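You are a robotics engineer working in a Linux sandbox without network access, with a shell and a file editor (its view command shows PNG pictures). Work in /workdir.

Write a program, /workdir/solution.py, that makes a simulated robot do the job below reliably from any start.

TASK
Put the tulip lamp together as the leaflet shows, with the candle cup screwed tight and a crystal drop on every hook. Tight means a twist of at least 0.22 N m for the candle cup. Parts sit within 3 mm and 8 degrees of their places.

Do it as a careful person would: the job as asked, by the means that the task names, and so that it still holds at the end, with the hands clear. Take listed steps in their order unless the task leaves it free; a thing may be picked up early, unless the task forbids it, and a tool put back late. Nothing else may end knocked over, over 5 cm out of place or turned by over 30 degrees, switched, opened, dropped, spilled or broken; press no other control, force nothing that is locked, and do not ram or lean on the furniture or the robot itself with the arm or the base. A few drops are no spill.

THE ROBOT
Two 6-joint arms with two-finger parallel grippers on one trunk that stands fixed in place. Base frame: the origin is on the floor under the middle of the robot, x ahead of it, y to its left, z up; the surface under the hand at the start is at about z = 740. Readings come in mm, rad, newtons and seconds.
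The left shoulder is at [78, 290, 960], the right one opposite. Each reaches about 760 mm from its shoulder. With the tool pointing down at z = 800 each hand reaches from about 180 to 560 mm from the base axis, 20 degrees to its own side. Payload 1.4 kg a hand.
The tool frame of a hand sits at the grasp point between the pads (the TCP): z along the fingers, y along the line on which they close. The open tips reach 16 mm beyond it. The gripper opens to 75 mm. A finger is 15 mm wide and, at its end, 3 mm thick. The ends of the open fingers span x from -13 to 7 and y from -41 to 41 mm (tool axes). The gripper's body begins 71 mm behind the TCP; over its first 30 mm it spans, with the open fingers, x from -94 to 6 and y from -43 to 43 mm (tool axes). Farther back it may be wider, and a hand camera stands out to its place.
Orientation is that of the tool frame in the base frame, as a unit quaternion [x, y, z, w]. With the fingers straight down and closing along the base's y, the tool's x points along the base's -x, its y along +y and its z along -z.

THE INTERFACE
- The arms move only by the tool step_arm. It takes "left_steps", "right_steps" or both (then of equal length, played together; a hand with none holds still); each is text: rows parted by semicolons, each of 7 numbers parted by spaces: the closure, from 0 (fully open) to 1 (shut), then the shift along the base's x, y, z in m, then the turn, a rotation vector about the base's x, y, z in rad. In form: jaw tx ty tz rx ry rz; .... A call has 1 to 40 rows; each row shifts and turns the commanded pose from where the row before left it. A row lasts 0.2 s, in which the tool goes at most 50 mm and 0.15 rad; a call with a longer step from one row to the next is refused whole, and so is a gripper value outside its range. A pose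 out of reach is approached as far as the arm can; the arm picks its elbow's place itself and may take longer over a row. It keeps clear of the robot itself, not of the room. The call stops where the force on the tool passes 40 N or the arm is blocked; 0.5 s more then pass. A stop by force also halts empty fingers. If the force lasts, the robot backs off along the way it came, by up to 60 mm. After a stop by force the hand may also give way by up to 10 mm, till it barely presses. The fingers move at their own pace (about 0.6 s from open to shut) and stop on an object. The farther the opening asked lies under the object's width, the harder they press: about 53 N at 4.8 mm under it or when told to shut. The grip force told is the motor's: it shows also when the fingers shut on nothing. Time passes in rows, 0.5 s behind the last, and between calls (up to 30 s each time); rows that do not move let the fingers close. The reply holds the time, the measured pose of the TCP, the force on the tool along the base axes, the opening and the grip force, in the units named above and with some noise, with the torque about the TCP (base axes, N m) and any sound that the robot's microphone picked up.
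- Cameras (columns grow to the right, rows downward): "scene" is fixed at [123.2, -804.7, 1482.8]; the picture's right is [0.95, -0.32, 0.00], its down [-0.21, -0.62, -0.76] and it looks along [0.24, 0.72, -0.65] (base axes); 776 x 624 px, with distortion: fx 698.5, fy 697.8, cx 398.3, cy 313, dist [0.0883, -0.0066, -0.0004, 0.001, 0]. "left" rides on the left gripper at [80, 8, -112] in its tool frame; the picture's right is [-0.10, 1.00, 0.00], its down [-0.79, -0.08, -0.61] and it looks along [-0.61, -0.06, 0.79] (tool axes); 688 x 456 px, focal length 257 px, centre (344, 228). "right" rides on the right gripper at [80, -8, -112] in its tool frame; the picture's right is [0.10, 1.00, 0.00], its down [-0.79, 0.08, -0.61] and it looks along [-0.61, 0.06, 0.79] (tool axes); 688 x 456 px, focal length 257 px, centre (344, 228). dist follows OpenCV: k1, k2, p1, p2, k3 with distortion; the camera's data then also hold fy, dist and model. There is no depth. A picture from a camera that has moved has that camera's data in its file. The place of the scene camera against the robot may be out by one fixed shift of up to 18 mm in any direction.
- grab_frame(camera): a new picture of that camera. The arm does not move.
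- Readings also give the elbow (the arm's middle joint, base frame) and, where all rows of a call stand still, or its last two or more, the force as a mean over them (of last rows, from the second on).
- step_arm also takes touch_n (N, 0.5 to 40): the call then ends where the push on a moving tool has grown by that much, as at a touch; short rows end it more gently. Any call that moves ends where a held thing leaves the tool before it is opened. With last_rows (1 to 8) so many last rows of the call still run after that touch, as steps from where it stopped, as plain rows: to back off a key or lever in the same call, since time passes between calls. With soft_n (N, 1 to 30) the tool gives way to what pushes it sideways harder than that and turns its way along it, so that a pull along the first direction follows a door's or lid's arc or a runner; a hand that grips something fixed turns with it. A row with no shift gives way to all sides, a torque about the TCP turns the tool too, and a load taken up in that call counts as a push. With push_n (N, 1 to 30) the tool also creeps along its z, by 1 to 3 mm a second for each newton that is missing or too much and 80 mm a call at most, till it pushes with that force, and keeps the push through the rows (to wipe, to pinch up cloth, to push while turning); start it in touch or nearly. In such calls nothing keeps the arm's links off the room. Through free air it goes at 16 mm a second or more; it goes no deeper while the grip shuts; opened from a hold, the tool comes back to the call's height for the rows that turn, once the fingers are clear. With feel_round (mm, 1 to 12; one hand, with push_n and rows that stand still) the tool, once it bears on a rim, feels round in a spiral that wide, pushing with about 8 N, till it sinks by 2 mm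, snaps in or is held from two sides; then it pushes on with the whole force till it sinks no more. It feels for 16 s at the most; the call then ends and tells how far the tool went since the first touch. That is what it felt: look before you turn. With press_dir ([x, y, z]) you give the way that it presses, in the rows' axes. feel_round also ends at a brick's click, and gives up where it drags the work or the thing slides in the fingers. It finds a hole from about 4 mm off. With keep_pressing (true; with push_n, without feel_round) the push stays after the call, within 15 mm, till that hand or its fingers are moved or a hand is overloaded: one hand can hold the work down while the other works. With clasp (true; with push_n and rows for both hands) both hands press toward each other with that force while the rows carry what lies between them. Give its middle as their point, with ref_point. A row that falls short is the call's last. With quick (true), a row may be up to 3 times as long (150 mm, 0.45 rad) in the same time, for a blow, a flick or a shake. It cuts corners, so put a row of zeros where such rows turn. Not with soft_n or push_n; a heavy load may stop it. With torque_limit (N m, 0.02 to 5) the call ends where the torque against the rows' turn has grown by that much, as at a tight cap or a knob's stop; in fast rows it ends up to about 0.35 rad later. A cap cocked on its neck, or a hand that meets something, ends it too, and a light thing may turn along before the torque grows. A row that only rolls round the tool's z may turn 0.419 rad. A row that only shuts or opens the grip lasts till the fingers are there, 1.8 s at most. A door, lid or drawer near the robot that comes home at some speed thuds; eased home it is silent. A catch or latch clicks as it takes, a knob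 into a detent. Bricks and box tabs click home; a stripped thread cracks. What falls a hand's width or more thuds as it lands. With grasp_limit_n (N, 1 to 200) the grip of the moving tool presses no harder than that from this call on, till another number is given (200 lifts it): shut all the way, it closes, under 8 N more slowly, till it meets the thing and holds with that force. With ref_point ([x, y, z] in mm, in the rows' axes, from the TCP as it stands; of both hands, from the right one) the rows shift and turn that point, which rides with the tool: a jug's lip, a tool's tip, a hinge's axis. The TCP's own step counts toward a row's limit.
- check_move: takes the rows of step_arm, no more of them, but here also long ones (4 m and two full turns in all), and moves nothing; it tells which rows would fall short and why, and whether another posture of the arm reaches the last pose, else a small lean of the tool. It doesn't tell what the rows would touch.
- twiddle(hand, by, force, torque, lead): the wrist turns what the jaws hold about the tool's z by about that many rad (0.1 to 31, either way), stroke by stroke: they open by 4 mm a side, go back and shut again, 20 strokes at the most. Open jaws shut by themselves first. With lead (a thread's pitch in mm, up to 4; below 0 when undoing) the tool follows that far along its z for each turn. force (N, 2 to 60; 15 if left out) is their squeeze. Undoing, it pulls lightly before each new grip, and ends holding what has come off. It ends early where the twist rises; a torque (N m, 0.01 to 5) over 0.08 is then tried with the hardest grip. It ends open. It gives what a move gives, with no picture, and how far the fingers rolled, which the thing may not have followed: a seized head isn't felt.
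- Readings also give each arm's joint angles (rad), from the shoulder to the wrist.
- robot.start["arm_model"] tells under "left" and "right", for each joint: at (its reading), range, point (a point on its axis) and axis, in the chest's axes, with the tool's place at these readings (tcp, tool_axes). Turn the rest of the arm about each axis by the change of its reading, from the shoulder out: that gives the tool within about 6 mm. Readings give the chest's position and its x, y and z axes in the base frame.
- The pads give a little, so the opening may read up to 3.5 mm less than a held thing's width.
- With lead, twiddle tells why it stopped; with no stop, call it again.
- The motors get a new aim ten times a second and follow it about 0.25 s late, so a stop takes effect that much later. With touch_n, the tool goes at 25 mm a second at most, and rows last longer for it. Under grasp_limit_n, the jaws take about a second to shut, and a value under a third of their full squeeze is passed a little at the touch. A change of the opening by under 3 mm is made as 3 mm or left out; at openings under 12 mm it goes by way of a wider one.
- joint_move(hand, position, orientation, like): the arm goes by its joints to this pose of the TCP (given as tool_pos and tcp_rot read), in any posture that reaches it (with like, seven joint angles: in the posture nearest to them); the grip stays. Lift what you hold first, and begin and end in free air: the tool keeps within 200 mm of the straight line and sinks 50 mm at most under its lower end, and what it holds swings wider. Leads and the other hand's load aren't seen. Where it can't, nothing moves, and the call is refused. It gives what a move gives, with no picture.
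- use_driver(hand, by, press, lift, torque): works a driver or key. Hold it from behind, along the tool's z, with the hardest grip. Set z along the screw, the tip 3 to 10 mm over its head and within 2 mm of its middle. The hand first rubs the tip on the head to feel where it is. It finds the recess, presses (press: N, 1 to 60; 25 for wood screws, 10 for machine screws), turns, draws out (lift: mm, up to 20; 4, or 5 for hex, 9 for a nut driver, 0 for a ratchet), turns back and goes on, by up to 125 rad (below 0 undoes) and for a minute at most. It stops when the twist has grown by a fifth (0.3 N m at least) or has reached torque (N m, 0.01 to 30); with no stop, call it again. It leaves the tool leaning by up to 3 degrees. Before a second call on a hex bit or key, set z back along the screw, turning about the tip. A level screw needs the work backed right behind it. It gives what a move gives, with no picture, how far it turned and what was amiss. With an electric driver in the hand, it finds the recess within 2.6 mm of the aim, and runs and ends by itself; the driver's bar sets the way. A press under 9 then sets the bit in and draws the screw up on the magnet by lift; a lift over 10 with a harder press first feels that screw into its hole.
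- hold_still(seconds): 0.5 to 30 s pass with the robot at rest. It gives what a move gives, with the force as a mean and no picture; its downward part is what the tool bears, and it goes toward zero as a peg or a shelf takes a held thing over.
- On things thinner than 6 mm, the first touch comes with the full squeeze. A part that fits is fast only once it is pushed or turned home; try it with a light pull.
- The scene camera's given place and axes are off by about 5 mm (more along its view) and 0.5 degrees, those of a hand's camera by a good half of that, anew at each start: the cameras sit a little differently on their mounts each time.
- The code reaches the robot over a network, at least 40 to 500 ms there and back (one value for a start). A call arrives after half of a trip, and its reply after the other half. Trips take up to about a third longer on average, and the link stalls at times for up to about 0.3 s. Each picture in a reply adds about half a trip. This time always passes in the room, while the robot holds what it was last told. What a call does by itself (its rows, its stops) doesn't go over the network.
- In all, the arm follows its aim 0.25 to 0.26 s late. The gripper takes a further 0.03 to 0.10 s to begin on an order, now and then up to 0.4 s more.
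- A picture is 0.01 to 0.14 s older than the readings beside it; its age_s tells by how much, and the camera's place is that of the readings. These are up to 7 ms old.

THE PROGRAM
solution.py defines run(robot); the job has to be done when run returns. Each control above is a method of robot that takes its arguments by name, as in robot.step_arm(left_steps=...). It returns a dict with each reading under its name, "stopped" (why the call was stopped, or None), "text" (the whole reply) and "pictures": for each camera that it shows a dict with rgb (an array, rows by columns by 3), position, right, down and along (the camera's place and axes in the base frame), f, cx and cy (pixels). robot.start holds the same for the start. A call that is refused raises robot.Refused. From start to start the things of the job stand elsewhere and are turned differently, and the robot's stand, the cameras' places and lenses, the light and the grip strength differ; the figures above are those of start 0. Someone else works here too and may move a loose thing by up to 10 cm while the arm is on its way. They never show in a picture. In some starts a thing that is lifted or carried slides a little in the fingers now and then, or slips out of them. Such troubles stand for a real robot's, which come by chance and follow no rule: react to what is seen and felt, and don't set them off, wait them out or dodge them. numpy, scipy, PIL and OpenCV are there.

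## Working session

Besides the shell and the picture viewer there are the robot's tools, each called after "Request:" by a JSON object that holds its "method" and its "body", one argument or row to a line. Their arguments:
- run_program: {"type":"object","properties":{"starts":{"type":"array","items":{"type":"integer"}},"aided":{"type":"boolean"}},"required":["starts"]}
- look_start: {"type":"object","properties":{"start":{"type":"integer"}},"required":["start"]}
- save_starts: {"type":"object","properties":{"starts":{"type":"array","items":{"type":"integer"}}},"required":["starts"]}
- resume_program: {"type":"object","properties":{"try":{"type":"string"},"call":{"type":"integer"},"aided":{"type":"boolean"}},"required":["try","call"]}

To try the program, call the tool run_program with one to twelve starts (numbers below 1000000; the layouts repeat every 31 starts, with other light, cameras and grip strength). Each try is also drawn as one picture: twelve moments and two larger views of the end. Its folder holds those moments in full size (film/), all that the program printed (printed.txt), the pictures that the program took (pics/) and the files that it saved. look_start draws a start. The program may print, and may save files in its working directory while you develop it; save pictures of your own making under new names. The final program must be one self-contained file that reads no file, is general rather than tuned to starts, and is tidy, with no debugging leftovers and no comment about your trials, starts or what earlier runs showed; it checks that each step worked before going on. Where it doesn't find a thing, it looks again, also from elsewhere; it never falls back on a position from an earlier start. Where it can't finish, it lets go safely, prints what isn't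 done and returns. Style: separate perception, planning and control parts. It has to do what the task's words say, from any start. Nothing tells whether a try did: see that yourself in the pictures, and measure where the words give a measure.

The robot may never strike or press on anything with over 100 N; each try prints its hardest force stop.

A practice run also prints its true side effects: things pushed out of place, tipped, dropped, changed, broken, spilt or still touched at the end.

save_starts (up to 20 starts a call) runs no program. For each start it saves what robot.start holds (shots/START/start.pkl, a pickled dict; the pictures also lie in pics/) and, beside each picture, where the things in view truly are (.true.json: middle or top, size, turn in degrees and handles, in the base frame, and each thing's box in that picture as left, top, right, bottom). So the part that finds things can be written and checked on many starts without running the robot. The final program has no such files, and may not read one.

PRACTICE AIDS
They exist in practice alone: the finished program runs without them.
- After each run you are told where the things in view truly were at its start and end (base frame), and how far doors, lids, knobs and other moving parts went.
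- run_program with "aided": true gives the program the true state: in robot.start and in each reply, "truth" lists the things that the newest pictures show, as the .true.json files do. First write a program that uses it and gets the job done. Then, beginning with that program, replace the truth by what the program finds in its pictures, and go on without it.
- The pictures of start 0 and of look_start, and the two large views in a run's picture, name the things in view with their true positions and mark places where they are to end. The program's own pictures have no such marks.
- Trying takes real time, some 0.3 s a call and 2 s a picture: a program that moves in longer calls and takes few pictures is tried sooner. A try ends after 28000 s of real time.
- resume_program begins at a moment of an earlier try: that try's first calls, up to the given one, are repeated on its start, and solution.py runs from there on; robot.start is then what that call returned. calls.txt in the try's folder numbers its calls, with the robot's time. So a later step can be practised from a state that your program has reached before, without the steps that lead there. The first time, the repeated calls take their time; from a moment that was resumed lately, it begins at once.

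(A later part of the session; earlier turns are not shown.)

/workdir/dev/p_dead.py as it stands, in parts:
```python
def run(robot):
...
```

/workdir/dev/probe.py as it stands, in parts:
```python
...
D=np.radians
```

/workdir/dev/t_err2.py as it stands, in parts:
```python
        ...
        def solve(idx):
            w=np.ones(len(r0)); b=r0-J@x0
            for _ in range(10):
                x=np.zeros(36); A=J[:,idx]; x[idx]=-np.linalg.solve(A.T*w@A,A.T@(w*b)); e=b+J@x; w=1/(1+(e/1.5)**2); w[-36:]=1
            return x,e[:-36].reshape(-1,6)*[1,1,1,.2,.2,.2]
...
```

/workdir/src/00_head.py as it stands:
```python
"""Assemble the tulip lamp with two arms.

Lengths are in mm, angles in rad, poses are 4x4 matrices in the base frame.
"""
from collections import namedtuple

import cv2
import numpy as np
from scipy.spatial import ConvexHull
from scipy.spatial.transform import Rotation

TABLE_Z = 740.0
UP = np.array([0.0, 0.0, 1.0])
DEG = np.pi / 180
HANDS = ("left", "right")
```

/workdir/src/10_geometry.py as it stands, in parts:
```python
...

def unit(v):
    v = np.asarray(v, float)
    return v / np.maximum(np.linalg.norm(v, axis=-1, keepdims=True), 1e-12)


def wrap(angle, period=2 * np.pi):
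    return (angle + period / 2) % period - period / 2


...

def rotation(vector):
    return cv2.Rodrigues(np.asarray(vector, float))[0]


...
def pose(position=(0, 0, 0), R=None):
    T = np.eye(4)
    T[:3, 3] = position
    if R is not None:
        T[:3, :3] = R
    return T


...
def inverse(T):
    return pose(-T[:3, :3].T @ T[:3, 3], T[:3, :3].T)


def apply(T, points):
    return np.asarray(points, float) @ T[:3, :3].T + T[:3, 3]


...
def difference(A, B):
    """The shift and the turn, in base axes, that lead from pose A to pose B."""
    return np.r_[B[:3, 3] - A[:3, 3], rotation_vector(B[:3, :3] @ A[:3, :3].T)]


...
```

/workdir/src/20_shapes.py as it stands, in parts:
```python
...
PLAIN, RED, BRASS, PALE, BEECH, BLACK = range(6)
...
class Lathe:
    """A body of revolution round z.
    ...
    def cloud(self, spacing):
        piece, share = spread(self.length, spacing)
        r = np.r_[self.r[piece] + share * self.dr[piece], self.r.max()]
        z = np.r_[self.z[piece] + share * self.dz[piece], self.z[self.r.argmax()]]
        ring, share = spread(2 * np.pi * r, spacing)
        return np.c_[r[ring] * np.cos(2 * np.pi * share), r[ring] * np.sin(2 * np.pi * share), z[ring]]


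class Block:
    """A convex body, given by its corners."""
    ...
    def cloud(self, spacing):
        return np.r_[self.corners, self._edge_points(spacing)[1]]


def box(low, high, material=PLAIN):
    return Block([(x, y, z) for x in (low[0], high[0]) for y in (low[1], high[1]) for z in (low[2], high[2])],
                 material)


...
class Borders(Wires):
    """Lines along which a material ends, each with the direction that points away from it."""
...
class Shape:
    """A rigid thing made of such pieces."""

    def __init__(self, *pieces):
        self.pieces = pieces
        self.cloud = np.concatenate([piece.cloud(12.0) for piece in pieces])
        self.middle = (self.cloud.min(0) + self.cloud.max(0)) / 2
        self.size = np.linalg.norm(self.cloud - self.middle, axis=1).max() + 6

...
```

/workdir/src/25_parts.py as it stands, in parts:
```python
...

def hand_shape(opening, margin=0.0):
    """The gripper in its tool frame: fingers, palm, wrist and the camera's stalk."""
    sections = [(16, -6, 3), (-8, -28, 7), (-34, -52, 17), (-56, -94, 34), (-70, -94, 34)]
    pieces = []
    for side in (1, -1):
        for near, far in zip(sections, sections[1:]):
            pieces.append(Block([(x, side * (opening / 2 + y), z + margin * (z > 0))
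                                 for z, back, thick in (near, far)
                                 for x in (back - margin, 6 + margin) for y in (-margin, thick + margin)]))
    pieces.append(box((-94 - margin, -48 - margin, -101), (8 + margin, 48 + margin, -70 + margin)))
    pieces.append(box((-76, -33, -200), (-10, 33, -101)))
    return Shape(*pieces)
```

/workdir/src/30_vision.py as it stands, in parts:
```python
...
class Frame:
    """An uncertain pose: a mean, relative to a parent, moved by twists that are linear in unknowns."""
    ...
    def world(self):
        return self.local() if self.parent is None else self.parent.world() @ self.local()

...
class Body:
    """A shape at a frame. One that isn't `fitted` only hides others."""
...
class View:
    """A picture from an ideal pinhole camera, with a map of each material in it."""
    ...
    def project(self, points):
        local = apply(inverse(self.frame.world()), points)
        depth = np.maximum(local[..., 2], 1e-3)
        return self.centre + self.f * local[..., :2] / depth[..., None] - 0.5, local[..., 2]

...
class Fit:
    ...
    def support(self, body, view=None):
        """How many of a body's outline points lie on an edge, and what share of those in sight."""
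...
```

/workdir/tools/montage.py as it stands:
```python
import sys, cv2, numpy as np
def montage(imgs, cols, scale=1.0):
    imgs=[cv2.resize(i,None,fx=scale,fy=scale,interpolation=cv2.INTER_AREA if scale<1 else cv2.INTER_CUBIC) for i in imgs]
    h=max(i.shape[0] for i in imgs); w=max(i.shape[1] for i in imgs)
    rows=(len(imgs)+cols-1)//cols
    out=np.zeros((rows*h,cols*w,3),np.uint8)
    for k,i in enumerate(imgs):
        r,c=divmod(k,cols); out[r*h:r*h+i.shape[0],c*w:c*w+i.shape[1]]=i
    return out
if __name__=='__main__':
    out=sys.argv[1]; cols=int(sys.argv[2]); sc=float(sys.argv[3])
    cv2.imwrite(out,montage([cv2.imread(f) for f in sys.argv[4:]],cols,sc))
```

```bash
cd /workdir; ls -l --time-style=full-iso runs/007_start*/ runs/009_start*/ | grep -v total; tail -3 runs/007_start0/calls.txt runs/009_start7/calls.txt; head -30 runs/007_start0/calls.txt | cut -c1-200; ls -l --time-style=full-iso runs/007_start0/pics | sed -n '2,4p;$p'; python3 - <<'E'
import pickle
L=pickle.load(open('/workdir/runs/007_start0/log.pkl','rb'))['log']
l=L[20]; print({k:v for k,v in l['pic'].items() if k!='rgb'}); print(l['read'])
E
```

```text
runs/007_start0/:
-rw-r--r-- 1 agent agent      6843 1970-01-01 00:00:00.000000000 +0000 calls.txt
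drwxr-xr-x 2 agent agent      4096 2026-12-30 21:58:54.281994359 +0000 film
-rw-r--r-- 1 agent agent   1347657 1970-01-01 00:00:00.000000000 +0000 film.png
-rw-r--r-- 1 agent agent 114365423 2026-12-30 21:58:43.505993905 +0000 log.pkl
drwxr-xr-x 2 agent agent     12288 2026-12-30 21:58:43.431862603 +0000 pics
-rw-r--r-- 1 agent agent         0 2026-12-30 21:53:24.379069269 +0000 printed.txt
-rw-r--r-- 1 agent agent      4368 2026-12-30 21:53:24.004704831 +0000 solution.py
-rw-r--r-- 1 agent agent      3994 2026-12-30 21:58:43.446908273 +0000 steps.pkl

runs/007_start29/:
-rw-r--r-- 1 agent agent      6848 1970-01-01 00:00:00.000000000 +0000 calls.txt
drwxr-xr-x 2 agent agent      4096 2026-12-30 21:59:04.757994801 +0000 film
-rw-r--r-- 1 agent agent   1256800 1970-01-01 00:00:00.000000000 +0000 film.png
-rw-r--r-- 1 agent agent 114366517 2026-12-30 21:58:53.873994342 +0000 log.pkl
drwxr-xr-x 2 agent agent     12288 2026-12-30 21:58:53.797762777 +0000 pics
-rw-r--r-- 1 agent agent         0 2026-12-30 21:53:24.084497548 +0000 printed.txt
-rw-r--r-- 1 agent agent      4368 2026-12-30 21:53:23.693174588 +0000 solution.py
-rw-r--r-- 1 agent agent      3994 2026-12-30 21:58:53.812564148 +0000 steps.pkl

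runs/007_start7/:
-rw-r--r-- 1 agent agent      6809 1970-01-01 00:00:00.000000000 +0000 calls.txt
drwxr-xr-x 2 agent agent      4096 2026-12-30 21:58:01.017992113 +0000 film
-rw-r--r-- 1 agent agent   1263571 1970-01-01 00:00:00.000000000 +0000 film.png
-rw-r--r-- 1 agent agent 114365687 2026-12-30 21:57:50.441991667 +0000 log.pkl
drwxr-xr-x 2 agent agent     12288 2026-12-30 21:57:50.186370089 +0000 pics
-rw-r--r-- 1 agent agent         0 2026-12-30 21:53:23.201980395 +0000 printed.txt
-rw-r--r-- 1 agent agent      4368 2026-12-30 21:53:22.866505347 +0000 solution.py
-rw-r--r-- 1 agent agent      3994 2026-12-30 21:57:50.202888090 +0000 steps.pkl

runs/009_start29/:
-rw-r--r-- 1 agent agent    2380 1970-01-01 00:00:00.000000000 +0000 calls.txt
-rw-r--r-- 1 agent agent   52689 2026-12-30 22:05:42.788761350 +0000 dead.pkl
drwxr-xr-x 2 agent agent    4096 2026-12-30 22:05:50.834011929 +0000 film
-rw-r--r-- 1 agent agent 1211930 1970-01-01 00:00:00.000000000 +0000 film.png
drwxr-xr-x 2 agent agent    4096 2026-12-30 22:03:46.069618476 +0000 pics
-rw-r--r-- 1 agent agent       0 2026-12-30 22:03:46.034281321 +0000 printed.txt
-rw-r--r-- 1 agent agent    4273 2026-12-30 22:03:45.751601538 +0000 solution.py

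runs/009_start7/:
-rw-r--r-- 1 agent agent    2351 1970-01-01 00:00:00.000000000 +0000 calls.txt
-rw-r--r-- 1 agent agent   52689 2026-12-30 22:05:19.102010591 +0000 dead.pkl
drwxr-xr-x 2 agent agent    4096 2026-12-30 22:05:26.278010893 +0000 film
-rw-r--r-- 1 agent agent 1260303 1970-01-01 00:00:00.000000000 +0000 film.png
drwxr-xr-x 2 agent agent    4096 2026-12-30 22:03:44.669572765 +0000 pics
-rw-r--r-- 1 agent agent       0 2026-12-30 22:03:44.626770804 +0000 printed.txt
-rw-r--r-- 1 agent agent    4273 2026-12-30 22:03:44.337035217 +0000 solution.py
1 0.2 s grab_frame
2 0.7 s grab_frame
3 2.5 s step_arm
4 2.8 s grab_frame
5 3.3 s grab_frame
6 5.5 s step_arm
7 5.9 s grab_frame
8 6.4 s grab_frame
9 8.2 s step_arm
10 8.5 s grab_frame
11 9.0 s grab_frame
12 11.1 s joint_move
13 12.4 s hold_still
14 14.3 s joint_move
15 15.6 s hold_still
16 16.0 s grab_frame
17 17.8 s joint_move
18 19.2 s hold_still
19 19.5 s grab_frame
20 21.5 s joint_move
21 22.9 s hold_still
22 23.3 s grab_frame
23 25.2 s joint_move
24 26.6 s hold_still
25 26.9 s grab_frame
26 28.7 s joint_move
27 30.0 s hold_still
28 30.3 s grab_frame
29 32.0 s joint_move
30 33.4 s hold_still
-rw-r--r-- 1 agent agent    195 1970-01-01 00:00:00.000000000 +0000 000_left.json
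-rw-r--r-- 1 agent agent 357040 1970-01-01 00:00:00.000000000 +0000 000_left.png
-rw-r--r-- 1 agent agent    196 1970-01-01 00:00:00.000000000 +0000 000_right.json
-rw-r--r-- 1 agent agent 355990 1970-01-01 00:00:00.000000000 +0000 347_left.png
{'position': array([ 195.3,  379.5, 1069.4]), 'right': array([0.7055, 0.7059, 0.0627]), 'down': array([ 0.176 , -0.2603,  0.9493]), 'along': array([ 0.6865, -0.6588, -0.3079]), 'f': 256.6, 'cx': 344.0, 'cy': 228.0, 'age_s': 0.036}
{'stopped': None, 'clock': 56.1, 'left_tool_pos': [288.5, 289.9, 1022.5], 'left_tcp_rot': [0.331, 0.896, -0.099, 0.279], 'left_wrist_force': [1.0, -0.8, 1.6], 'left_mean force': [0.97, -0.26, 1.5], 'left_moment': [0.04, 0.06, 0.04], 'left_opening': 0.0, 'left_gripper_force': 40.9, 'left_joint angles': [-0.143, -0.436, 0.0, 2.037, 1.112, 1.138, -0.754], 'left_elbow': [-31.0, 286.9, 1199.2], 'right_tool_pos': [251.5, -483.4, 1028.5], 'right_tcp_rot': [0.002, 0.986, -0.004, 0.169], 'right_wrist_force': [0.5, -0.7, 0.9], 'right_mean force': [0.88, -0.53, 0.17], 'right_moment': [-0.03, 0.01, -0.02], 'right_opening': 0.0, 'right_gripper_force': 40.7, 'right_joint angles': [-0.799, -0.119, 0.0, 1.733, 1.279, 1.335, -0.764], 'right_elbow': [51.9, -292.1, 1222.0], 'chest position': [-0.0, 0.0, 959.9], 'chest axes': [[1.0, 0.0, 0.0], [0.0, 1.0, 0.0], [0.0, 0.0, 1.0]], 'truth': [{'name': 'lamp foot', 'centre': [500.0, 42.0, 816.0], 'size': [116.0, 116.0, 152.0], 'yaw': -99.0, 'tilt': 0, 'foot_top_z': [740.0, 892.0]}, {'name': 'lamp stem', 'centre': [265.0, 216.0, 790.0], 'size': [40.0, 40.0, 100.0], 'yaw': 54.0, 'tilt': 0, 'foot_top_z': [740.0, 840.0]}, {'name': 'drip dish', 'centre': [273.0, 32.0, 747.0], 'size': [142.0, 125.0, 14.0], 'yaw': 25.0, 'tilt': 0, 'foot_top_z': [740.0, 754.0]}, {'name': 'crystal drop',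 'centre': [390.0, -151.0, 782.0], 'size': [16.0, 16.0, 74.0], 'yaw': -19.0, 'tilt': 0, 'foot_top_z': [745.0, 819.0]}, {'name': 'crystal drop', 'centre': [368.0, -218.0, 782.0], 'size': [16.0, 16.0, 74.0], 'yaw': -19.0, 'tilt': 0, 'foot_top_z': [745.0, 819.0]}, {'name': 'crystal drop', 'centre': [345.0, -284.0, 782.0], 'size': [16.0, 16.0, 74.0], 'yaw': -19.0, 'tilt': 0, 'foot_top_z': [745.0, 819.0]}, {'name': 'crystal drop', 'centre': [457.0, -174.0, 782.0], 'size': [16.0, 16.0, 74.0], 'yaw': -19.0, 'tilt': 0, 'foot_top_z': [745.0, 819.0]}, {'name': 'crystal drop', 'centre': [434.0, -240.0, 782.0], 'size': [16.0, 16.0, 74.0], 'yaw': -19.0, 'tilt': 0, 'foot_top_z': [745.0, 819.0]}, {'name': 'crystal drop', 'centre': [412.0, -306.0, 782.0], 'size': [16.0, 16.0, 74.0], 'yaw': -19.0, 'tilt': 0, 'foot_top_z': [745.0, 819.0]}, {'name': 'tulip shade', 'centre': [543.0, 195.0, 801.0], 'size': [88.0, 84.0, 122.0], 'yaw': -86.0, 'tilt': 0, 'foot_top_z': [740.0, 862.0]}, {'name': 'candle cup', 'centre': [420.0, 181.0, 760.0], 'size': [55.0, 55.0, 41.0], 'yaw': -102.0, 'tilt': 0, 'foot_top_z': [740.0, 781.0]}, {'name': 'candle block', 'centre': [360.0, 340.0, 752.0], 'size': [60.0, 60.0, 25.0], 'yaw': -90.0, 'tilt': 0, 'foot_top_z': [740.0, 765.0]}, {'name': 'prism rack', 'centre': [401.0, -229.0, 754.0], 'size': [210.0, 130.0, 28.0], 'yaw': -109.0, 'tilt': 0, 'foot_top_z': [740.0, 768.0]}], 'pictures': {}}tail: option used in invalid context -- 3
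```

```bash
cd /workdir; cat > /tmp/a.py <<'E'
exec(open('/workdir/dev/off.py').read())
ims=[]
for s in (0,3,7,12,20,24):
    S=pickle.load(open(f'shots/{s}/start.pkl','rb')); v=View(S['pictures']['scene'])
    im=np.clip(v.rgb[...,::-1]*1.5,0,255).astype(np.uint8).copy()
    b=box((-130,-380,850),(130,380,893))
    for e in b.ends:
        p,d=v.project(e[0]+np.linspace(0,1,60)[:,None]*(e[1]-e[0]))
        for q in p[d>50]: cv2.circle(im,tuple(int(x) for x in q),1,(0,255,0),-1)
    ims.append(im); print(s,v.given[:3,3])
cv2.imwrite('view/m1.png',montage(ims,3,.66))
E
python3 /tmp/a.py
```

```text
0 [ 123.2 -804.7 1482.8]
3 [ 413.5  815.5 1294.1]
7 [  76.4    7.5 2123.4]
12 [  17.8 -369.4 2120.1]
20 [ 164.4 -348.8 2116.9]
24 [ 245.6 -766.  1545.3]
```

View /workdir/view/m1.png

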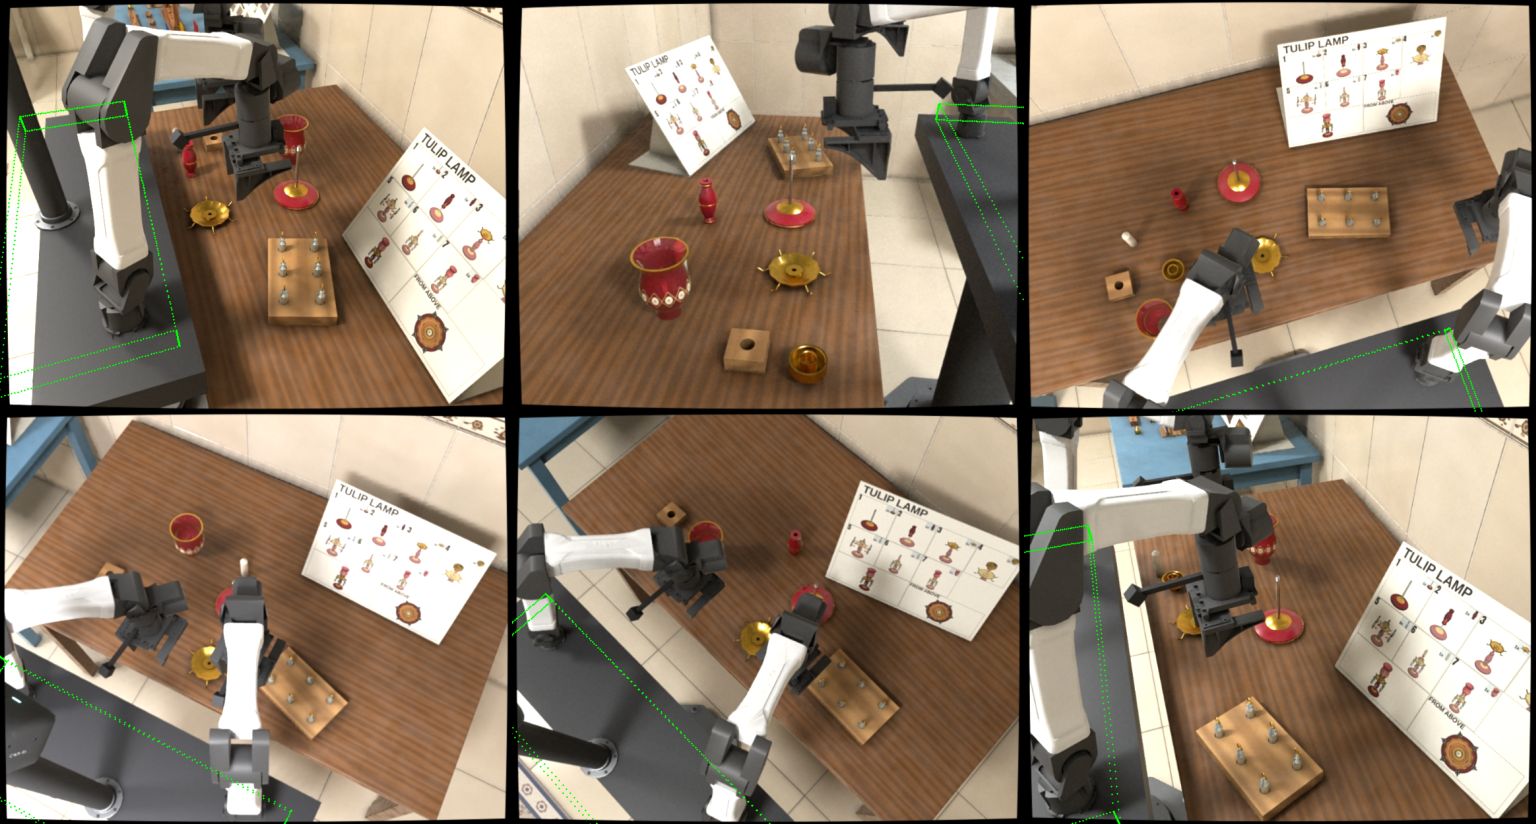

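```bash
cd /workdir; cat > /tmp/a.py <<'E'
exec(open('/workdir/dev/off.py').read())
V={s:View(pickle.load(open(f'shots/{s}/start.pkl','rb'))['pictures']['scene']) for s in (0,3,7,12,20,24)}
def tri(obs):
    A=np.zeros((3,3));b=np.zeros(3)
    for s,p in obs:
        e,d=V[s].ray(np.array(p,float)); d=unit(d); M=np.eye(3)-np.outer(d,d); A+=M; b+=M@e
    x=np.linalg.solve(A,b); return x,[V[s].project(x)[0]-p for s,p in obs]
print(tri([(0,(311,570)),(12,(485,591)),(3,(614,174))]))
print(tri([(0,(85,322)),(12,(150,578)),(20,(130,522))]))
ims=[]
for s,v in V.items():
    im=np.clip(v.rgb[...,::-1]*1.5,0,255).astype(np.uint8).copy()
    b=box((-130,-400,810),(140,400,850))
    for e in b.ends:
        p,d=v.project(e[0]+np.linspace(0,1,60)[:,None]*(e[1]-e[0]))
        for q in p[d>50]: cv2.circle(im,tuple(int(x) for x in q),1,(0,255,0),-1)
    ims.append(im)
cv2.imwrite('view/m1.png',montage(ims,3,.66))
E
python3 /tmp/a.py
```

```text
(array([ 168.62, -432.64,  840.95]), [array([10.77, -6.97]), array([-1.11,  8.02]), array([0.6 , 0.64])])
(array([-36.9 ,   6.66, 859.56]), [array([10.94, -3.83]), array([-3.5 ,  8.74]), array([-0.45,  1.44])])
```

```bash
cd /workdir; sed -i 's/b=box((-130,-400,810),(140,400,850))/b=box((-130,-430,810),(170,430,850))/' /tmp/a.py; python3 /tmp/a.py >/dev/null
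```

```text
(no output)
```

View /workdir/view/m1.png

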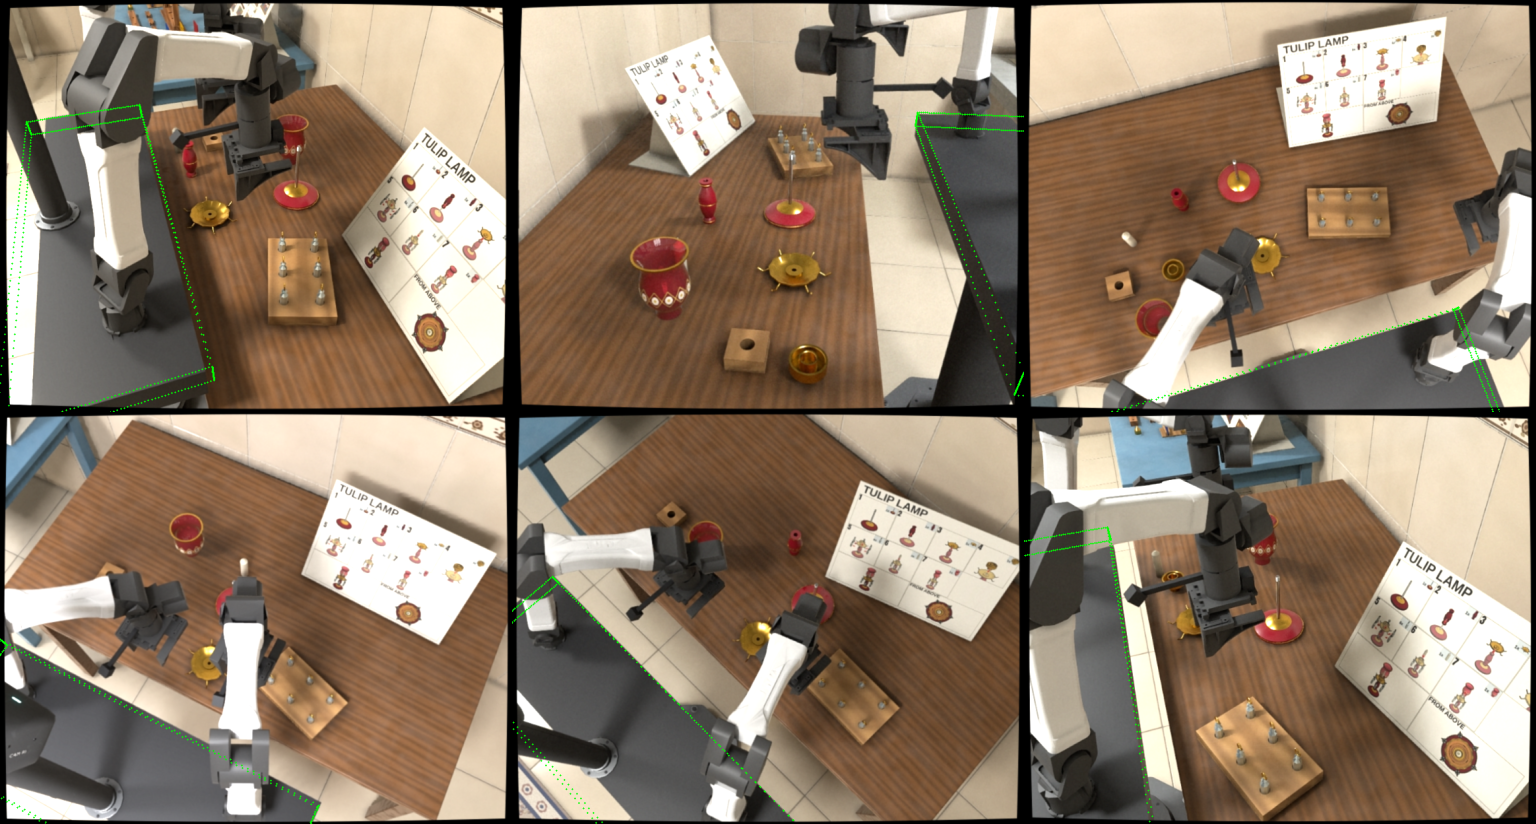

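```bash
cd /workdir
cat > src/27_robot.py <<'E'
# ======================================================================
# The robot's model
# ======================================================================

JOINTS = [0, 1, 3, 4, 5, 6]                                    # the readings that belong to real joints
MID_POSTURE = np.array([0.0, 0.3, 1.55, 0.0, np.pi / 2, 0.0])
FULL_OPENING = 75.0
CAMERA_PLACE = np.array([80.0, 0.0, -112.0])
FINGER_SECTIONS = [(16, -6, 3), (-8, -28, 7), (-34, -52, 17), (-56, -94, 34), (-70, -94, 34)]   # z, least x, thickness
LINK_MASSES = (1.4, 1.0, 0.6, 0.8)


def rod(length, radius):
    """A capped cylinder along z."""
    return Shape(Lathe([(0, -radius, PLAIN, 0), (0.7 * radius, -0.8 * radius, PLAIN, 0), (radius, 0, PLAIN, 0),
                        (radius, length, PLAIN, 0), (0.7 * radius, length + 0.8 * radius, PLAIN, 0),
                        (0, length + radius, PLAIN, 0)]), spacing=25.0)


def between(start, end):
    """A pose at `start` whose z points to `end`."""
    z = unit(end - start)
    x = unit(cross((0.31, 0.95, 0.02), z))
    return pose(start, np.array([x, cross(z, x), z]).T)


@lru_cache(maxsize=None)
def finger_shape(opening, margin=0):
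    return Shape(*(Block([(x, side * (opening / 2 + y), z + margin * (z > 0))
                          for z, back, thick in ends for x in (back - margin, 6 + margin)
                          for y in (-margin, thick + margin)])
                   for side in (1, -1) for ends in zip(FINGER_SECTIONS, FINGER_SECTIONS[1:])))


def finger_borders(opening):
    """The edges of the fingers that their own camera sees."""
    paths, outward = [], []
    for side in (1, -1):
        pad = side * opening / 2
        paths += [[(7.6, pad + side * y, z) for y, z in ((2.4, 10.9), (6.8, -14), (19.3, -43.9))],
                  [(-22.7, pad, -8), (-43.2, pad, -40)]]
        outward += [(0, side, 0), (0, -side, 0)]
    return Shape(Borders(paths, outward, BLACK))


PALM = Shape(box((-94, -48, -101), (8, 48, -70)), box((-76, -33, -200), (-10, 33, -101)))
STALK = Shape(box((-10, -14, -126), (80, 14, -110)), box((66, -23, -134), (100, 23, -100)))
TRUNK = [Shape(box((-150, -430, 805), (170, 430, 850)), spacing=25.0),
         Shape(box((-110, -90, 850), (20, 90, 1600)), spacing=40.0),
         Shape(box((10, 250, 850), (110, 350, 990)), spacing=25.0),
         Shape(box((10, -350, 850), (110, -250, 990)), spacing=25.0)]


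class Kinematics:
    """One arm as its readings describe it: a swivel, three parallel hinges, a yaw and a roll."""

    def __init__(self, model, chest):
        self.range = np.array(model["range"])[JOINTS]
        self.rest = np.array(model["at"])[JOINTS]
        self.points = np.array(model["point"])[JOINTS] + chest
        self.axes = unit(np.array(model["axis"])[JOINTS])
        self.tool = pose(np.array(model["tcp"]) + chest, nearest_rotation(np.transpose(model["tool_axes"])))
        self.start_tool = self.tool
        self.tool, self.points, self.axes = self.chain(MID_POSTURE)
        self.rest = MID_POSTURE
        self.wrist = self.points[5] + self.axes[5] * ((self.points[4] - self.points[5]) @ self.axes[5])
        self.links = [rod(np.linalg.norm(self.points[k + 1] - self.points[k]), 43) for k in (1, 2, 3)]

    def chain(self, q):
        """The tool's pose, and a point on each joint's axis with its direction."""
        R, t = np.eye(3), np.zeros(3)
        points, axes = np.empty((6, 3)), np.empty((6, 3))
        for k, (point, axis) in enumerate(zip(self.points, self.axes)):
            points[k], axes[k] = R @ point + t, R @ axis
            R = R @ rotation(axis * (q[k] - self.rest[k]))
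            t = points[k] - R @ point
        return pose(t, R) @ self.tool, points, axes

    def forward(self, q):
        return self.chain(q)[0]

    def jacobian(self, q):
        T, points, axes = self.chain(q)
        return np.r_[np.cross(axes, T[:3, 3] - points).T, axes.T]

    def joints(self, T):
        """The posture that reaches a pose, whatever the joints' ranges, or None."""
        P, A = self.points, self.axes
        motion = T @ inverse(self.tool)
        wrist = apply(motion, self.wrist)
        swivel = angle_about(A[0], self.wrist - P[0], wrist - P[0])
        back = rotation(-swivel * A[0])
        R, wrist = back @ motion[:3, :3], P[0] + back @ (wrist - P[0])
        yaw = np.arcsin(np.clip((A[1] @ R @ A[5]) * (A[1] @ cross(A[4], A[5])), -1, 1))
        pitch = angle_about(A[1], A[5], R @ A[5])
        pitched = rotation(pitch * A[1])
        roll = angle_about(A[5], A[4], (pitched @ rotation(yaw * A[4])).T @ R @ A[4])
        span = wrist - pitched @ (self.wrist - P[3]) - P[1]
        upper, fore = P[2] - P[1], P[3] - P[2]
        cosine = (span @ span - upper @ upper - fore @ fore) / (2 * np.sqrt((upper @ upper) * (fore @ fore)))
        if abs(cosine) > 0.995:
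            return None
        elbow = np.arccos(cosine) - angle_about(A[1], upper, fore)
        shoulder = angle_about(A[1], upper + rotation(elbow * A[1]) @ fore, span)
        return self.rest + [swivel, shoulder, elbow, wrap(pitch - shoulder - elbow), yaw, roll]

    def slack(self, q):
        """How far a posture is from the nearest limit, a stretched elbow or a wrist that lines up."""
        if q is None:
            return -1.0
        bend = angle_about(self.axes[1], self.points[2] - self.points[1], self.points[3] - self.points[2])
        return min((q - self.range[:, 0]).min(), (self.range[:, 1] - q).min(),
                   (bend + q[2] - self.rest[2] - 0.15) / 2, 1.4 - abs(q[4] - np.pi / 2))

    def posture(self, angles, position, quaternion, elbow):
        """The joint angles that agree best with all of an arm's readings."""
        q = np.array(angles)[JOINTS]
        T, points, axes = self.chain(q)
        elbow_rows = np.cross(axes, points[2] - points).T * [1, 1, 0, 0, 0, 0]
        rows = np.r_[np.eye(6), self.jacobian(q), elbow_rows]
        errors = np.r_[np.zeros(6), difference(T, pose(position, Rotation.from_quat(quaternion).as_matrix())),
                       elbow - points[2]]
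        noise = np.repeat([1e-3, 1e-3, 0.07, 7e-4, 0.1], 3)
        return q + np.linalg.lstsq(rows / noise[:, None], errors / noise, rcond=None)[0]

    def weight_torques(self, q):
        """What the arm's own weight puts on each joint, in N m."""
        T, points, axes = self.chain(q)
        centres = np.r_[(points[1:3] + points[2:4]) / 2, apply(T, [(-43, 0, -190), (-43, 0, -100)])]
        carried = np.arange(6)[:, None] <= [1, 2, 3, 5]
        arms = np.cross(centres - points[:, None], -UP)
        return 9.81e-3 * (np.einsum("jkc,jc->jk", arms, axes) * carried) @ LINK_MASSES

    def link_solids(self, q):
        """The upper arm, forearm and wrist, each as a shape with its pose."""
        _, points, axes = self.chain(q)
        ends = [points[2], points[3], points[4] + 12 * axes[4]]
        return [(link, between(start, end)) for link, start, end in zip(self.links, points[1:4], ends)]
E
python3 - <<'E'
import re
p='/workdir/src/25_parts.py'; s=open(p).read(); s=s[:s.index('def hand_shape')].rstrip()+'\n\n\n'; open(p,'w').write(s)
p='/workdir/src/20_shapes.py'; s=open(p).read()
s=s.replace('''    def __init__(self, *pieces):
        self.pieces = pieces
        self.cloud = np.concatenate([piece.cloud(12.0) for piece in pieces])''','''    def __init__(self, *pieces, spacing=12.0):
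        self.pieces = pieces
        self.cloud = np.concatenate([piece.cloud(spacing) for piece in pieces])''')
s=s.replace(".max() + 6",".max() + spacing / 3")
open(p,'w').write(s)
p='/workdir/src/00_head.py'; s=open(p).read()
s=s.replace("from collections import namedtuple\n","from collections import namedtuple\nfrom functools import lru_cache\nfrom itertools import product\n"); open(p,'w').write(s)
p='/workdir/src/10_geometry.py'; s=open(p).read()
s=s.replace('''def unit(v):''','''def cross(a, b):
    return np.array([a[1] * b[2] - a[2] * b[1], a[2] * b[0] - a[0] * b[2], a[0] * b[1] - a[1] * b[0]])


def unit(v):''').replace('''def rotation(vector):''','''def angle_about(axis, a, b):
    """The turn round a unit axis that leads from vector a toward vector b."""
    return np.arctan2(axis @ cross(a, b), a @ b - (a @ axis) * (b @ axis))


def nearest_rotation(matrix):
    return Rotation.from_matrix(np.array(matrix, float)).as_matrix()


def rotation(vector):''')
open(p,'w').write(s)
E
cat > /tmp/a.py <<'E'
exec(open('/workdir/dev/off.py').read())
rng=np.random.default_rng(0)
for s in (0,7,29):
  S=pickle.load(open(f'shots/{s}/start.pkl','rb'))
  for h in HANDS:
    K=Kinematics(S['arm_model'][h],np.array(S['chest position'])); E=[];t=time.time()
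    for k in range(300):
        q=MID_POSTURE+rng.uniform(-1,1,6)*[1,1,1,1.3,1.2,2]; T=K.forward(q); q2=K.joints(T)
        if q2 is not None and K.slack(q)>0 and np.hypot(*(apply(T@inverse(K.tool),K.wrist)-K.points[0])[:2])>100 and abs(q2[0]-q[0])<1: E.append(np.abs(difference(T,K.forward(q2))))
    print(len(E),np.max(E,0)*[1,1,1,1000,1000,1000],(time.time()-t)/300)
print(K.points,K.axes,K.tool,K.wrist)
L=pickle.load(open('/workdir/runs/007_start29/log.pkl','rb'))['log']
mount=inverse(K.start_tool)@View(S['pictures'][h]).given; D=[]
for l in L:
    if l['cam']==h:
        r=l['read']; q=K.posture(r[h+'_joint angles'],r[h+'_tool_pos'],r[h+'_tcp_rot'],r[h+'_elbow']); D.append(K.joints(View(l['pic']).given@inverse(mount))-q)
print(np.mean(D,0)*1e3,np.std(D,0)*1e3,mount)
E
python3 /tmp/a.py
```

```text
269 [0.03 0.03 0.01 0.03 0.03 0.03] 0.0002477526664733887
273 [0.05 0.06 0.05 0.04 0.04 0.04] 0.00025866905848185223
268 [0.04 0.03 0.03 0.07 0.07 0.08] 0.0002472337086995443
259 [0.04 0.05 0.03 0.07 0.06 0.07] 0.0002464175224304199
261 [0.07 0.07 0.05 0.07 0.06 0.07] 0.00024410724639892578
272 [0.02 0.02 0.01 0.04 0.04 0.05] 0.000248878796895345
[[  59.9  -300.    919.2 ]
 [  79.91 -300.02  960.1 ]
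 [ 157.91 -299.98 1212.35]
 [ 410.   -300.01 1202.51]
 [ 492.07 -300.06 1220.07]
 [ 515.06 -300.06 1172.35]] [[ 0.    0.    1.  ]
 [ 0.    1.    0.  ]
 [ 0.    1.   -0.  ]
 [ 0.    1.   -0.  ]
 [-0.28  0.   -0.96]
 [ 0.96 -0.   -0.28]] [[  -0.28    0.      0.96  628.96]
 [   0.      1.     -0.   -300.09]
 [  -0.96    0.     -0.28 1094.02]
 [   0.      0.      0.      1.  ]] [ 481.18 -300.06 1182.06]
[ 1.    2.01 -3.73  1.14  0.14  0.86] [2.18 1.92 2.67 1.5  0.87 2.27] [[   0.1    -0.79   -0.61   80.71]
 [   1.      0.08    0.06   -7.16]
 [   0.     -0.61    0.79 -112.9 ]
 [   0.      0.      0.      1.  ]]
```

```bash
cd /workdir; cat > /tmp/a.py <<'E'
exec(open('/workdir/dev/off.py').read())
for h in HANDS:
  M=[];F=[];SS=[]
  for s in range(31):
    S=pickle.load(open(f'shots/{s}/start.pkl','rb'))
    K=Kinematics(S['arm_model'][h],np.array(S['chest position'])); v=View(S['pictures'][h])
    m=inverse(K.start_tool)@v.given
    if s==0: m0=m
    M.append(np.r_[m[:3,3],difference(m0,m)[3:]/DEG,v.f])
    v.frame=Frame(v.given,(3,3,3,.005,.005,.005)); b=Body('f',finger_borders(S[h+'_opening']),Frame(K.start_tool)); f=Fit([v],[b]).run((12,8,4,2))
    F.append((inverse(K.start_tool)@v.frame.world())[:3,3]); SS.append(f.support(b)[1])
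  M=np.array(M);F=np.array(F); print(h,M.mean(0),M.std(0),'\n fitted',F.mean(0),F.std(0),'diff',(F-M[:,:3]).std(0),np.percentile(SS,[0,10,50]))
  print(np.c_[M[:8],F[:8]])
L=pickle.load(open('/workdir/runs/007_start29/log.pkl','rb'))['log']
S=pickle.load(open(f'shots/29/start.pkl','rb')); K=Kinematics(S['arm_model'][h],np.array(S['chest position']))
D=[]
for l in L:
    if l['cam']==h:
        r=l['read']; q=K.posture(r[h+'_joint angles'],r[h+'_tool_pos'],r[h+'_tcp_rot'],r[h+'_elbow']); D.append((inverse(K.forward(q))@View(l['pic']).given)[:3,3])
print(np.array(D)[:14])
E
python3 /tmp/a.py
```

```text
left [  80.06    7.81 -111.04    0.01    0.05    0.02  256.6 ] [0.25 0.23 0.18 0.04 0.04 0.05 0.  ] 
 fitted [  80.4     8.39 -112.59] [2.21 1.65 2.65] diff [2.18 1.65 2.64] [0.7  0.79 0.92]
[[  79.97    8.15 -111.32    0.      0.      0.    256.6    76.74    7.73 -108.54]
 [  80.34    7.7  -110.85   -0.06    0.09    0.02  256.6    78.24    8.03 -111.79]
 [  80.17    7.58 -110.98    0.03    0.11    0.01  256.6    80.38    8.48 -109.65]
 [  80.32    8.   -111.03    0.08    0.02   -0.01  256.6    83.34    8.43 -113.77]
 [  79.68    7.97 -111.12    0.      0.05    0.02  256.6    84.48    7.81 -116.79]
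 [  79.86    7.51 -110.98   -0.02    0.02    0.    256.6    77.52    6.66 -109.05]
 [  80.44    7.8  -111.37   -0.05    0.04    0.04  256.6    80.33    5.83 -111.01]
 [  80.36    7.82 -110.97   -0.05    0.08    0.07  256.6    82.87    8.2  -118.34]]
right [  80.01   -7.64 -113.11   -0.01    0.06    0.02  256.6 ] [0.73 0.74 0.26 0.04 0.04 0.05 0.  ] 
 fitted [  79.57   -8.03 -111.19] [2.19 1.96 2.7 ] diff [2.57 2.15 2.75] [0.87 0.93 0.96]
[[  80.1    -8.61 -113.08    0.      0.      0.    256.6    78.4    -4.95 -107.81]
 [  79.87   -6.44 -113.42   -0.09    0.11    0.01  256.6    78.03   -4.28 -112.69]
 [  81.27   -7.76 -113.19    0.01    0.12    0.    256.6    74.83   -8.09 -108.29]
 [  79.4    -8.25 -112.82    0.07    0.03   -0.01  256.6    80.05  -11.7  -116.27]
 [  80.89   -8.25 -113.04   -0.02    0.05    0.02  256.6    82.57   -6.61 -115.55]
 [  80.57   -6.91 -113.03   -0.04    0.04   -0.01  256.6    79.35   -9.89 -110.98]
 [  79.2    -7.46 -113.14   -0.08    0.07    0.04  256.6    81.65  -10.69 -113.61]
 [  79.17   -6.93 -113.36   -0.07    0.09    0.1   256.6    78.99   -7.21 -110.97]]
[[  80.79   -7.17 -113.02]
 [  80.84   -7.31 -112.97]
 [  80.91   -7.31 -112.99]
 [  80.95   -7.21 -112.97]
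 [  80.04   -6.97 -113.07]
 [  79.53   -6.85 -112.98]
 [  79.25   -6.91 -112.6 ]
 [  78.77   -7.09 -112.53]
 [  80.23   -6.89 -112.48]
 [  78.31   -7.62 -112.57]
 [  79.62   -7.13 -112.94]
 [  80.44   -7.65 -112.79]
 [  79.63   -6.89 -112.75]
 [  80.16   -7.13 -113.05]]
```

```bash
cd /workdir; cat > /tmp/a.py <<'E'
exec(open('/workdir/dev/off.py').read())
h='left'
L=pickle.load(open('/workdir/runs/007_start29/log.pkl','rb'))['log']
S=pickle.load(open(f'shots/29/start.pkl','rb')); K=Kinematics(S['arm_model'][h],np.array(S['chest position']))
m0=inverse(K.start_tool)@View(S['pictures'][h]).given
D=[]
for l in L:
    if l['cam']==h:
        r=l['read']; q=K.posture(r[h+'_joint angles'],r[h+'_tool_pos'],r[h+'_tcp_rot'],r[h+'_elbow']); p=l['pic']
        g=pose(p['position'],nearest_rotation(np.transpose([p['right'],p['down'],p['along']])))
        D.append(np.r_[difference(m0,inverse(K.forward(q))@g)*[1,1,1,1e3,1e3,1e3],K.forward(q)[:3,3]-r[h+'_tool_pos'],(q-np.array(r[h+'_joint angles'])[JOINTS])*1e3,q])
np.set_printoptions(precision=1)
print(np.array(D)[:52:2])
E
python3 /tmp/a.py
```

```text
[[ 0.2  0.  -0.  -0.2  0.4  1.  -0.   0.   0.  -0.9 -0.4  0.4 -1.6  0.1  1.5  0.6  0.3  1.5  1.3  1.6  0.6]
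 [ 0.1 -0.1 -0.  -0.3  0.6 -0.2 -0.   0.   0.  -0.5 -0.3  0.3 -1.8  0.1  0.4  0.6  0.3  1.5  1.3  1.6  0.6]
 [ 0.2  0.1 -0.1  0.4 -0.6  0.2  0.  -0.1  0.   0.7  0.5 -0.4  0.2  1.   0.3  0.6 -0.6  2.1  1.   1.7 -0.7]
 [ 0.4  0.2  0.1 -1.5  0.7 -0.7 -0.   0.  -0.  -0.4  0.3 -0.6  0.3  0.3 -0.3  0.9 -0.2  1.8  1.1  1.8  1.3]
 [ 0.1 -0.1 -0.1 -0.6 -1.  -0.3 -0.1 -0.   0.  -1.8  0.9 -0.3 -1.7 -1.  -1.   0.4  0.   1.5  1.4  1.6  0.2]
 [ 0.3  0.2 -0.1  0.3  0.6 -0.9 -0.1 -0.   0.  -0.6  0.5  0.5 -1.3 -0.2 -0.5 -0.2 -0.3  2.1  0.9  1.3 -0.5]
 [ 0.5 -0.1  0.1 -0.6 -0.7 -0.6  0.  -0.  -0.   0.3  1.2 -0.2  0.8  0.6 -0.7  0.2 -0.   1.8  1.   1.3  0.2]
 [ 0.4  0.1  0.1 -0.2 -0.8  0.   0.1  0.  -0.  -0.7  1.5 -1.8  0.6 -0.1 -0.   0.6  0.2  1.3  1.1  1.8  0.4]
 [ 0.3  0.  -0.1 -0.2 -1.3 -0.1  0.  -0.   0.  -0.7  1.1  0.3 -0.5  0.3 -1.   0.3  0.4  1.1  1.3  1.4 -0.5]
 [ 0.2 -0.1  0.2  0.  -0.3 -0.3 -0.  -0.1 -0.  -0.3  0.   0.3  1.  -0.4 -0.5  0.5  0.3  1.2  1.2  1.7  0.3]
 [ 0.1 -0.  -0.  -0.2 -0.1  0.1  0.  -0.  -0.  -0.8  0.3 -0.6  0.2  0.1 -0.1  0.5 -0.1  1.8  1.2  1.6  0.5]
 [ 0.4 -0.1 -0.  -1.  -1.6 -0.   0.   0.  -0.   0.2  1.6 -1.8 -0.4  0.7  1.1 -0.3  0.   1.6  1.2  1.  -0.9]
 [ 0.  -0.1  0.1 -0.3 -0.6 -0.2  0.1 -0.1 -0.  -0.   0.6 -0.6  1.5 -0.1  0.   0.3  0.4  1.4  1.3  1.6 -0. ]
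 [ 0.   0.3 -0.2 -0.7  0.7  0.2 -0.   0.   0.   0.5  0.1 -0.8 -1.1 -1.9  1.  -0.3  0.2  1.5  1.4  1.4 -1.1]
 [ 0.4 -0.  -0.2 -0.2 -1.  -1.2 -0.  -0.1 -0.   1.4  1.5 -1.  -0.8  0.4  0.1 -0.5 -0.4  2.2  0.9  1.1 -0.8]
 [-0.  -0.1 -0.1 -0.  -0.8 -1.8 -0.1  0.   0.   0.1  0.4  1.5 -1.1 -0.1 -1.3  1.   0.3  1.3  1.   2.   0.5]
 [-0.1  0.1  0.2  0.4 -0.7 -0.8 -0.   0.   0.  -0.5 -0.4  0.3  0.   0.2 -0.3  0.1  0.1  1.7  1.3  1.6 -1. ]
 [ 0.1 -0.2  0.3  0.8 -0.2 -0.9  0.   0.  -0.  -0.5 -0.1 -0.3 -0.   0.1 -1.4  0.5 -0.4  2.1  1.   1.6 -0.3]
 [ 0.4  0.2 -0.3 -0.1  0.7 -0.1  0.   0.  -0.  -1.  -1.  -0.6  0.4  0.6 -0.4  0.3  0.2  1.4  0.9  1.7  0.2]
 [ 0.5  0.1 -0.2 -0.5  0.5 -0.6  0.  -0.  -0.   0.3  1.3 -0.   0.8 -0.3 -0.3  0.9 -0.   1.9  1.1  2.   1.3]
 [ 0.2  0.2 -0.  -1.3 -0.9 -0.9  0.1 -0.   0.  -0.8  0.6 -0.  -0.1 -0.  -0.4  0.4 -0.   1.8  0.8  1.6 -0. ]
 [ 0.3  0.2 -0.2 -1.  -1.2 -1.3  0.1 -0.  -0.  -0.2  1.6 -2.1  0.1  0.4 -1.1  0.4 -0.   1.8  0.8  1.6 -0. ]
 [ 0.   0.   0.1 -0.3  0.1 -0.7 -0.  -0.   0.  -1.1 -0.9  0.2  0.   0.7 -0.9  0.4  0.   1.9  0.8  1.6 -0. ]
 [ 0.   0.1  0.2 -0.4 -0.2 -0.2 -0.1 -0.   0.  -0.9 -0.8 -0.1 -1.5  0.9 -0.1  0.4  0.   1.9  0.8  1.6 -0. ]
 [ 0.1  0.   0.1 -1.3 -0.  -0.9 -0.  -0.   0.   0.5 -0.8  0.2 -1.6 -1.6 -0.2  0.4  0.   1.9  0.8  1.6 -0. ]
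 [ 0.2 -0.1  0.2 -0.2 -0.9 -0.7  0.1 -0.1 -0.1 -0.8  0.8 -2.   0.7 -0.7 -0.3  0.4  0.   1.9  0.8  1.6 -0. ]]
```

```bash
cd /workdir; sed -i "s/^h='left'/h='right'/; s/\[:52:2\]/[:36:2]/" /tmp/a.py; python3 /tmp/a.py;  sed -i "s/29/7/g; s/\[:36:2\]/[:36:4]/" /tmp/a.py; python3 /tmp/a.py
```

```text
[[ 0.1 -0.  -0.1  1.2 -0.1 -1.  -0.  -0.1 -0.   0.8 -0.4 -0.3  0.8  0.3  1.3 -0.7  0.1  1.6  1.5  1.6 -0.7]
 [ 0.2 -0.2 -0.1  0.6 -0.4 -1.1 -0.  -0.1 -0.  -0.  -0.4 -0.4  0.6 -1.   2.  -0.7  0.1  1.6  1.5  1.6 -0.7]
 [-0.7  0.2 -0.2 -0.8  1.3  0.4 -0.1 -0.  -0.  -0.5  0.7 -0.5 -0.3  0.2 -0.6  0.4  0.   1.5  1.3  1.6  0. ]
 [-1.5  0.2  0.3 -0.7  0.4  0.2  0.1 -0.  -0.  -0.5  0.7 -0.9 -0.8  0.5  0.2  0.7  0.3  1.6  0.5  1.4 -0.2]
 [-0.5  0.3  0.4 -1.1 -1.  -1.3  0.1  0.  -0.  -0.3  2.2 -0.4  1.1 -1.  -0.1  0.6 -0.3  1.9  1.2  1.4  0.3]
 [-1.1  0.  -0.  -0.6  0.5  0.2  0.  -0.   0.   1.   0.9  1.  -0.2  0.3 -1.7  1.1  0.2  1.5  1.   1.9  0.7]
 [-1.1  0.3  0.1 -1.6 -0.5  0.8 -0.   0.  -0.   0.6  0.5  0.3  0.4  0.8 -0.2  0.2 -0.2  2.   0.8  1.4 -0.2]
 [-0.5 -0.2  0.  -0.7 -0.6 -0.1  0.  -0.  -0.  -0.3 -0.5 -0.7  1.1 -1.1 -0.   0.9  0.3  1.2  1.4  2.1  1.2]
 [-0.5  0.3  0.1  0.1 -0.3  0.6 -0.  -0.   0.1  0.5 -1.1  2.2 -0.8  0.2 -0.1  1.   0.3  1.2  1.2  1.9  1.3]
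 [-1.4  0.1  0.2 -0.4  0.2 -0.7 -0.   0.   0.   1.   0.4 -0.1 -0.1 -0.9  0.7 -0.1  0.2  1.7  1.   1.2 -0.9]
 [-1.4  0.2  0.1 -1.  -0.1  0.3  0.  -0.   0.   0.5  0.3  1.5  0.   1.6  0.5  0.3 -0.5  2.1  0.9  1.4 -0.2]
 [-1.6  0.3 -0.  -1.3  0.5  0.  -0.   0.   0.  -0.8  0.6  0.8 -0.1 -0.3 -0.   0.5 -0.3  2.2  0.7  1.4 -0.2]
 [-1.2  0.1 -0.1 -0.8 -0.  -0.7  0.   0.  -0.  -0.7 -0.  -0.1  0.8  0.1  0.1  1.   0.4  1.5  0.8  2.2  0.9]
 [-0.7  0.1 -0.1 -0.3 -0.8  0.5  0.1 -0.1  0.  -0.1 -1.7  0.9  0.3 -0.4  0.1  1.2  0.4  1.3  1.4  2.1  1.4]
 [-0.3  0.2  0.1 -0.2 -0.7  0.5  0.   0.1 -0.  -0.9  0.6 -2.2  0.6 -0.4 -1.5  0.9  0.4  1.2  1.4  1.6  0.6]
 [-1.   0.3 -0.1 -0.8  0.2 -0.3  0.   0.   0.  -0.1  1.   0.7 -0.7  0.1 -0.1  0.  -0.3  1.9  1.2  1.3 -0.7]
 [-0.6  0.6  0.1 -0.5 -0.5  1.3  0.1  0.  -0.  -0.1  1.2 -0.5  1.2  0.8 -0.2  0.3 -0.1  1.8  1.3  1.5 -0.6]
 [-1.3  0.3 -0.1 -0.1  0.9 -0.2 -0.1 -0.1  0.1  0.5 -0.6  1.3 -2.  -0.1  0.4  0.8  0.2  1.5  0.8  1.8  0.3]]
[[-0.1  0.1  0.   0.1 -0.4 -1.6  0.  -0.  -0.   0.5 -0.2 -0.1  1.  -0.4  1.1 -0.6  0.1  1.6  1.5  1.6 -0.6]
 [-1.  -0.4  0.6  0.3 -0.3 -1.1 -0.  -0.1 -0.  -1.3 -0.1  0.6 -0.3 -0.1  0.5  0.4 -0.4  1.9  1.3  1.6 -0. ]
 [-1.2 -0.7  1.2  0.4  1.  -0.4 -0.1 -0.   0.1  0.3 -1.2  1.5 -1.8  0.1  0.   0.1 -0.3  2.3  0.4  1.4 -0.2]
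 [-1.2 -0.4  0.6 -0.1  0.8 -0.6 -0.  -0.   0.1  1.3 -1.6  1.1 -1.4  0.2 -0.2  1.   0.2  1.7  0.8  2.   0.7]
 [-0.5 -1.3  0.   0.5 -1.2 -0.4  0.1 -0.  -0.  -0.   0.3 -0.8  0.8 -0.2 -0.9 -0.2  0.5  1.3  1.4  1.5 -1.5]
 [-0.2  0.6  0.5  0.3 -0.6  0.6  0.  -0.  -0.   1.5  1.6 -0.7  1.3 -0.2 -0.5 -0.3  0.5  1.2  1.3  1.2 -0.3]
 [-0.   0.2  0.5 -0.1 -0.7 -0.3  0.  -0.1  0.   1.7  1.4  0.2  0.3 -0.6  1.   0.1 -0.3  1.9  1.2  1.6  0.5]
 [-0.7 -1.1  0.2 -1.  -0.5 -0.6 -0.  -0.   0.   0.2 -2.1  0.7 -0.5  0.6 -0.6 -0.1 -0.2  1.9  1.4  1.5 -1. ]
 [-0.7 -1.4  0.6 -0.6 -1.3  1.1 -0.   0.1  0.  -0.4 -0.5  0.5 -0.9  0.5 -0.5  0.4  0.3  1.3  1.1  1.6 -0.4]]
```

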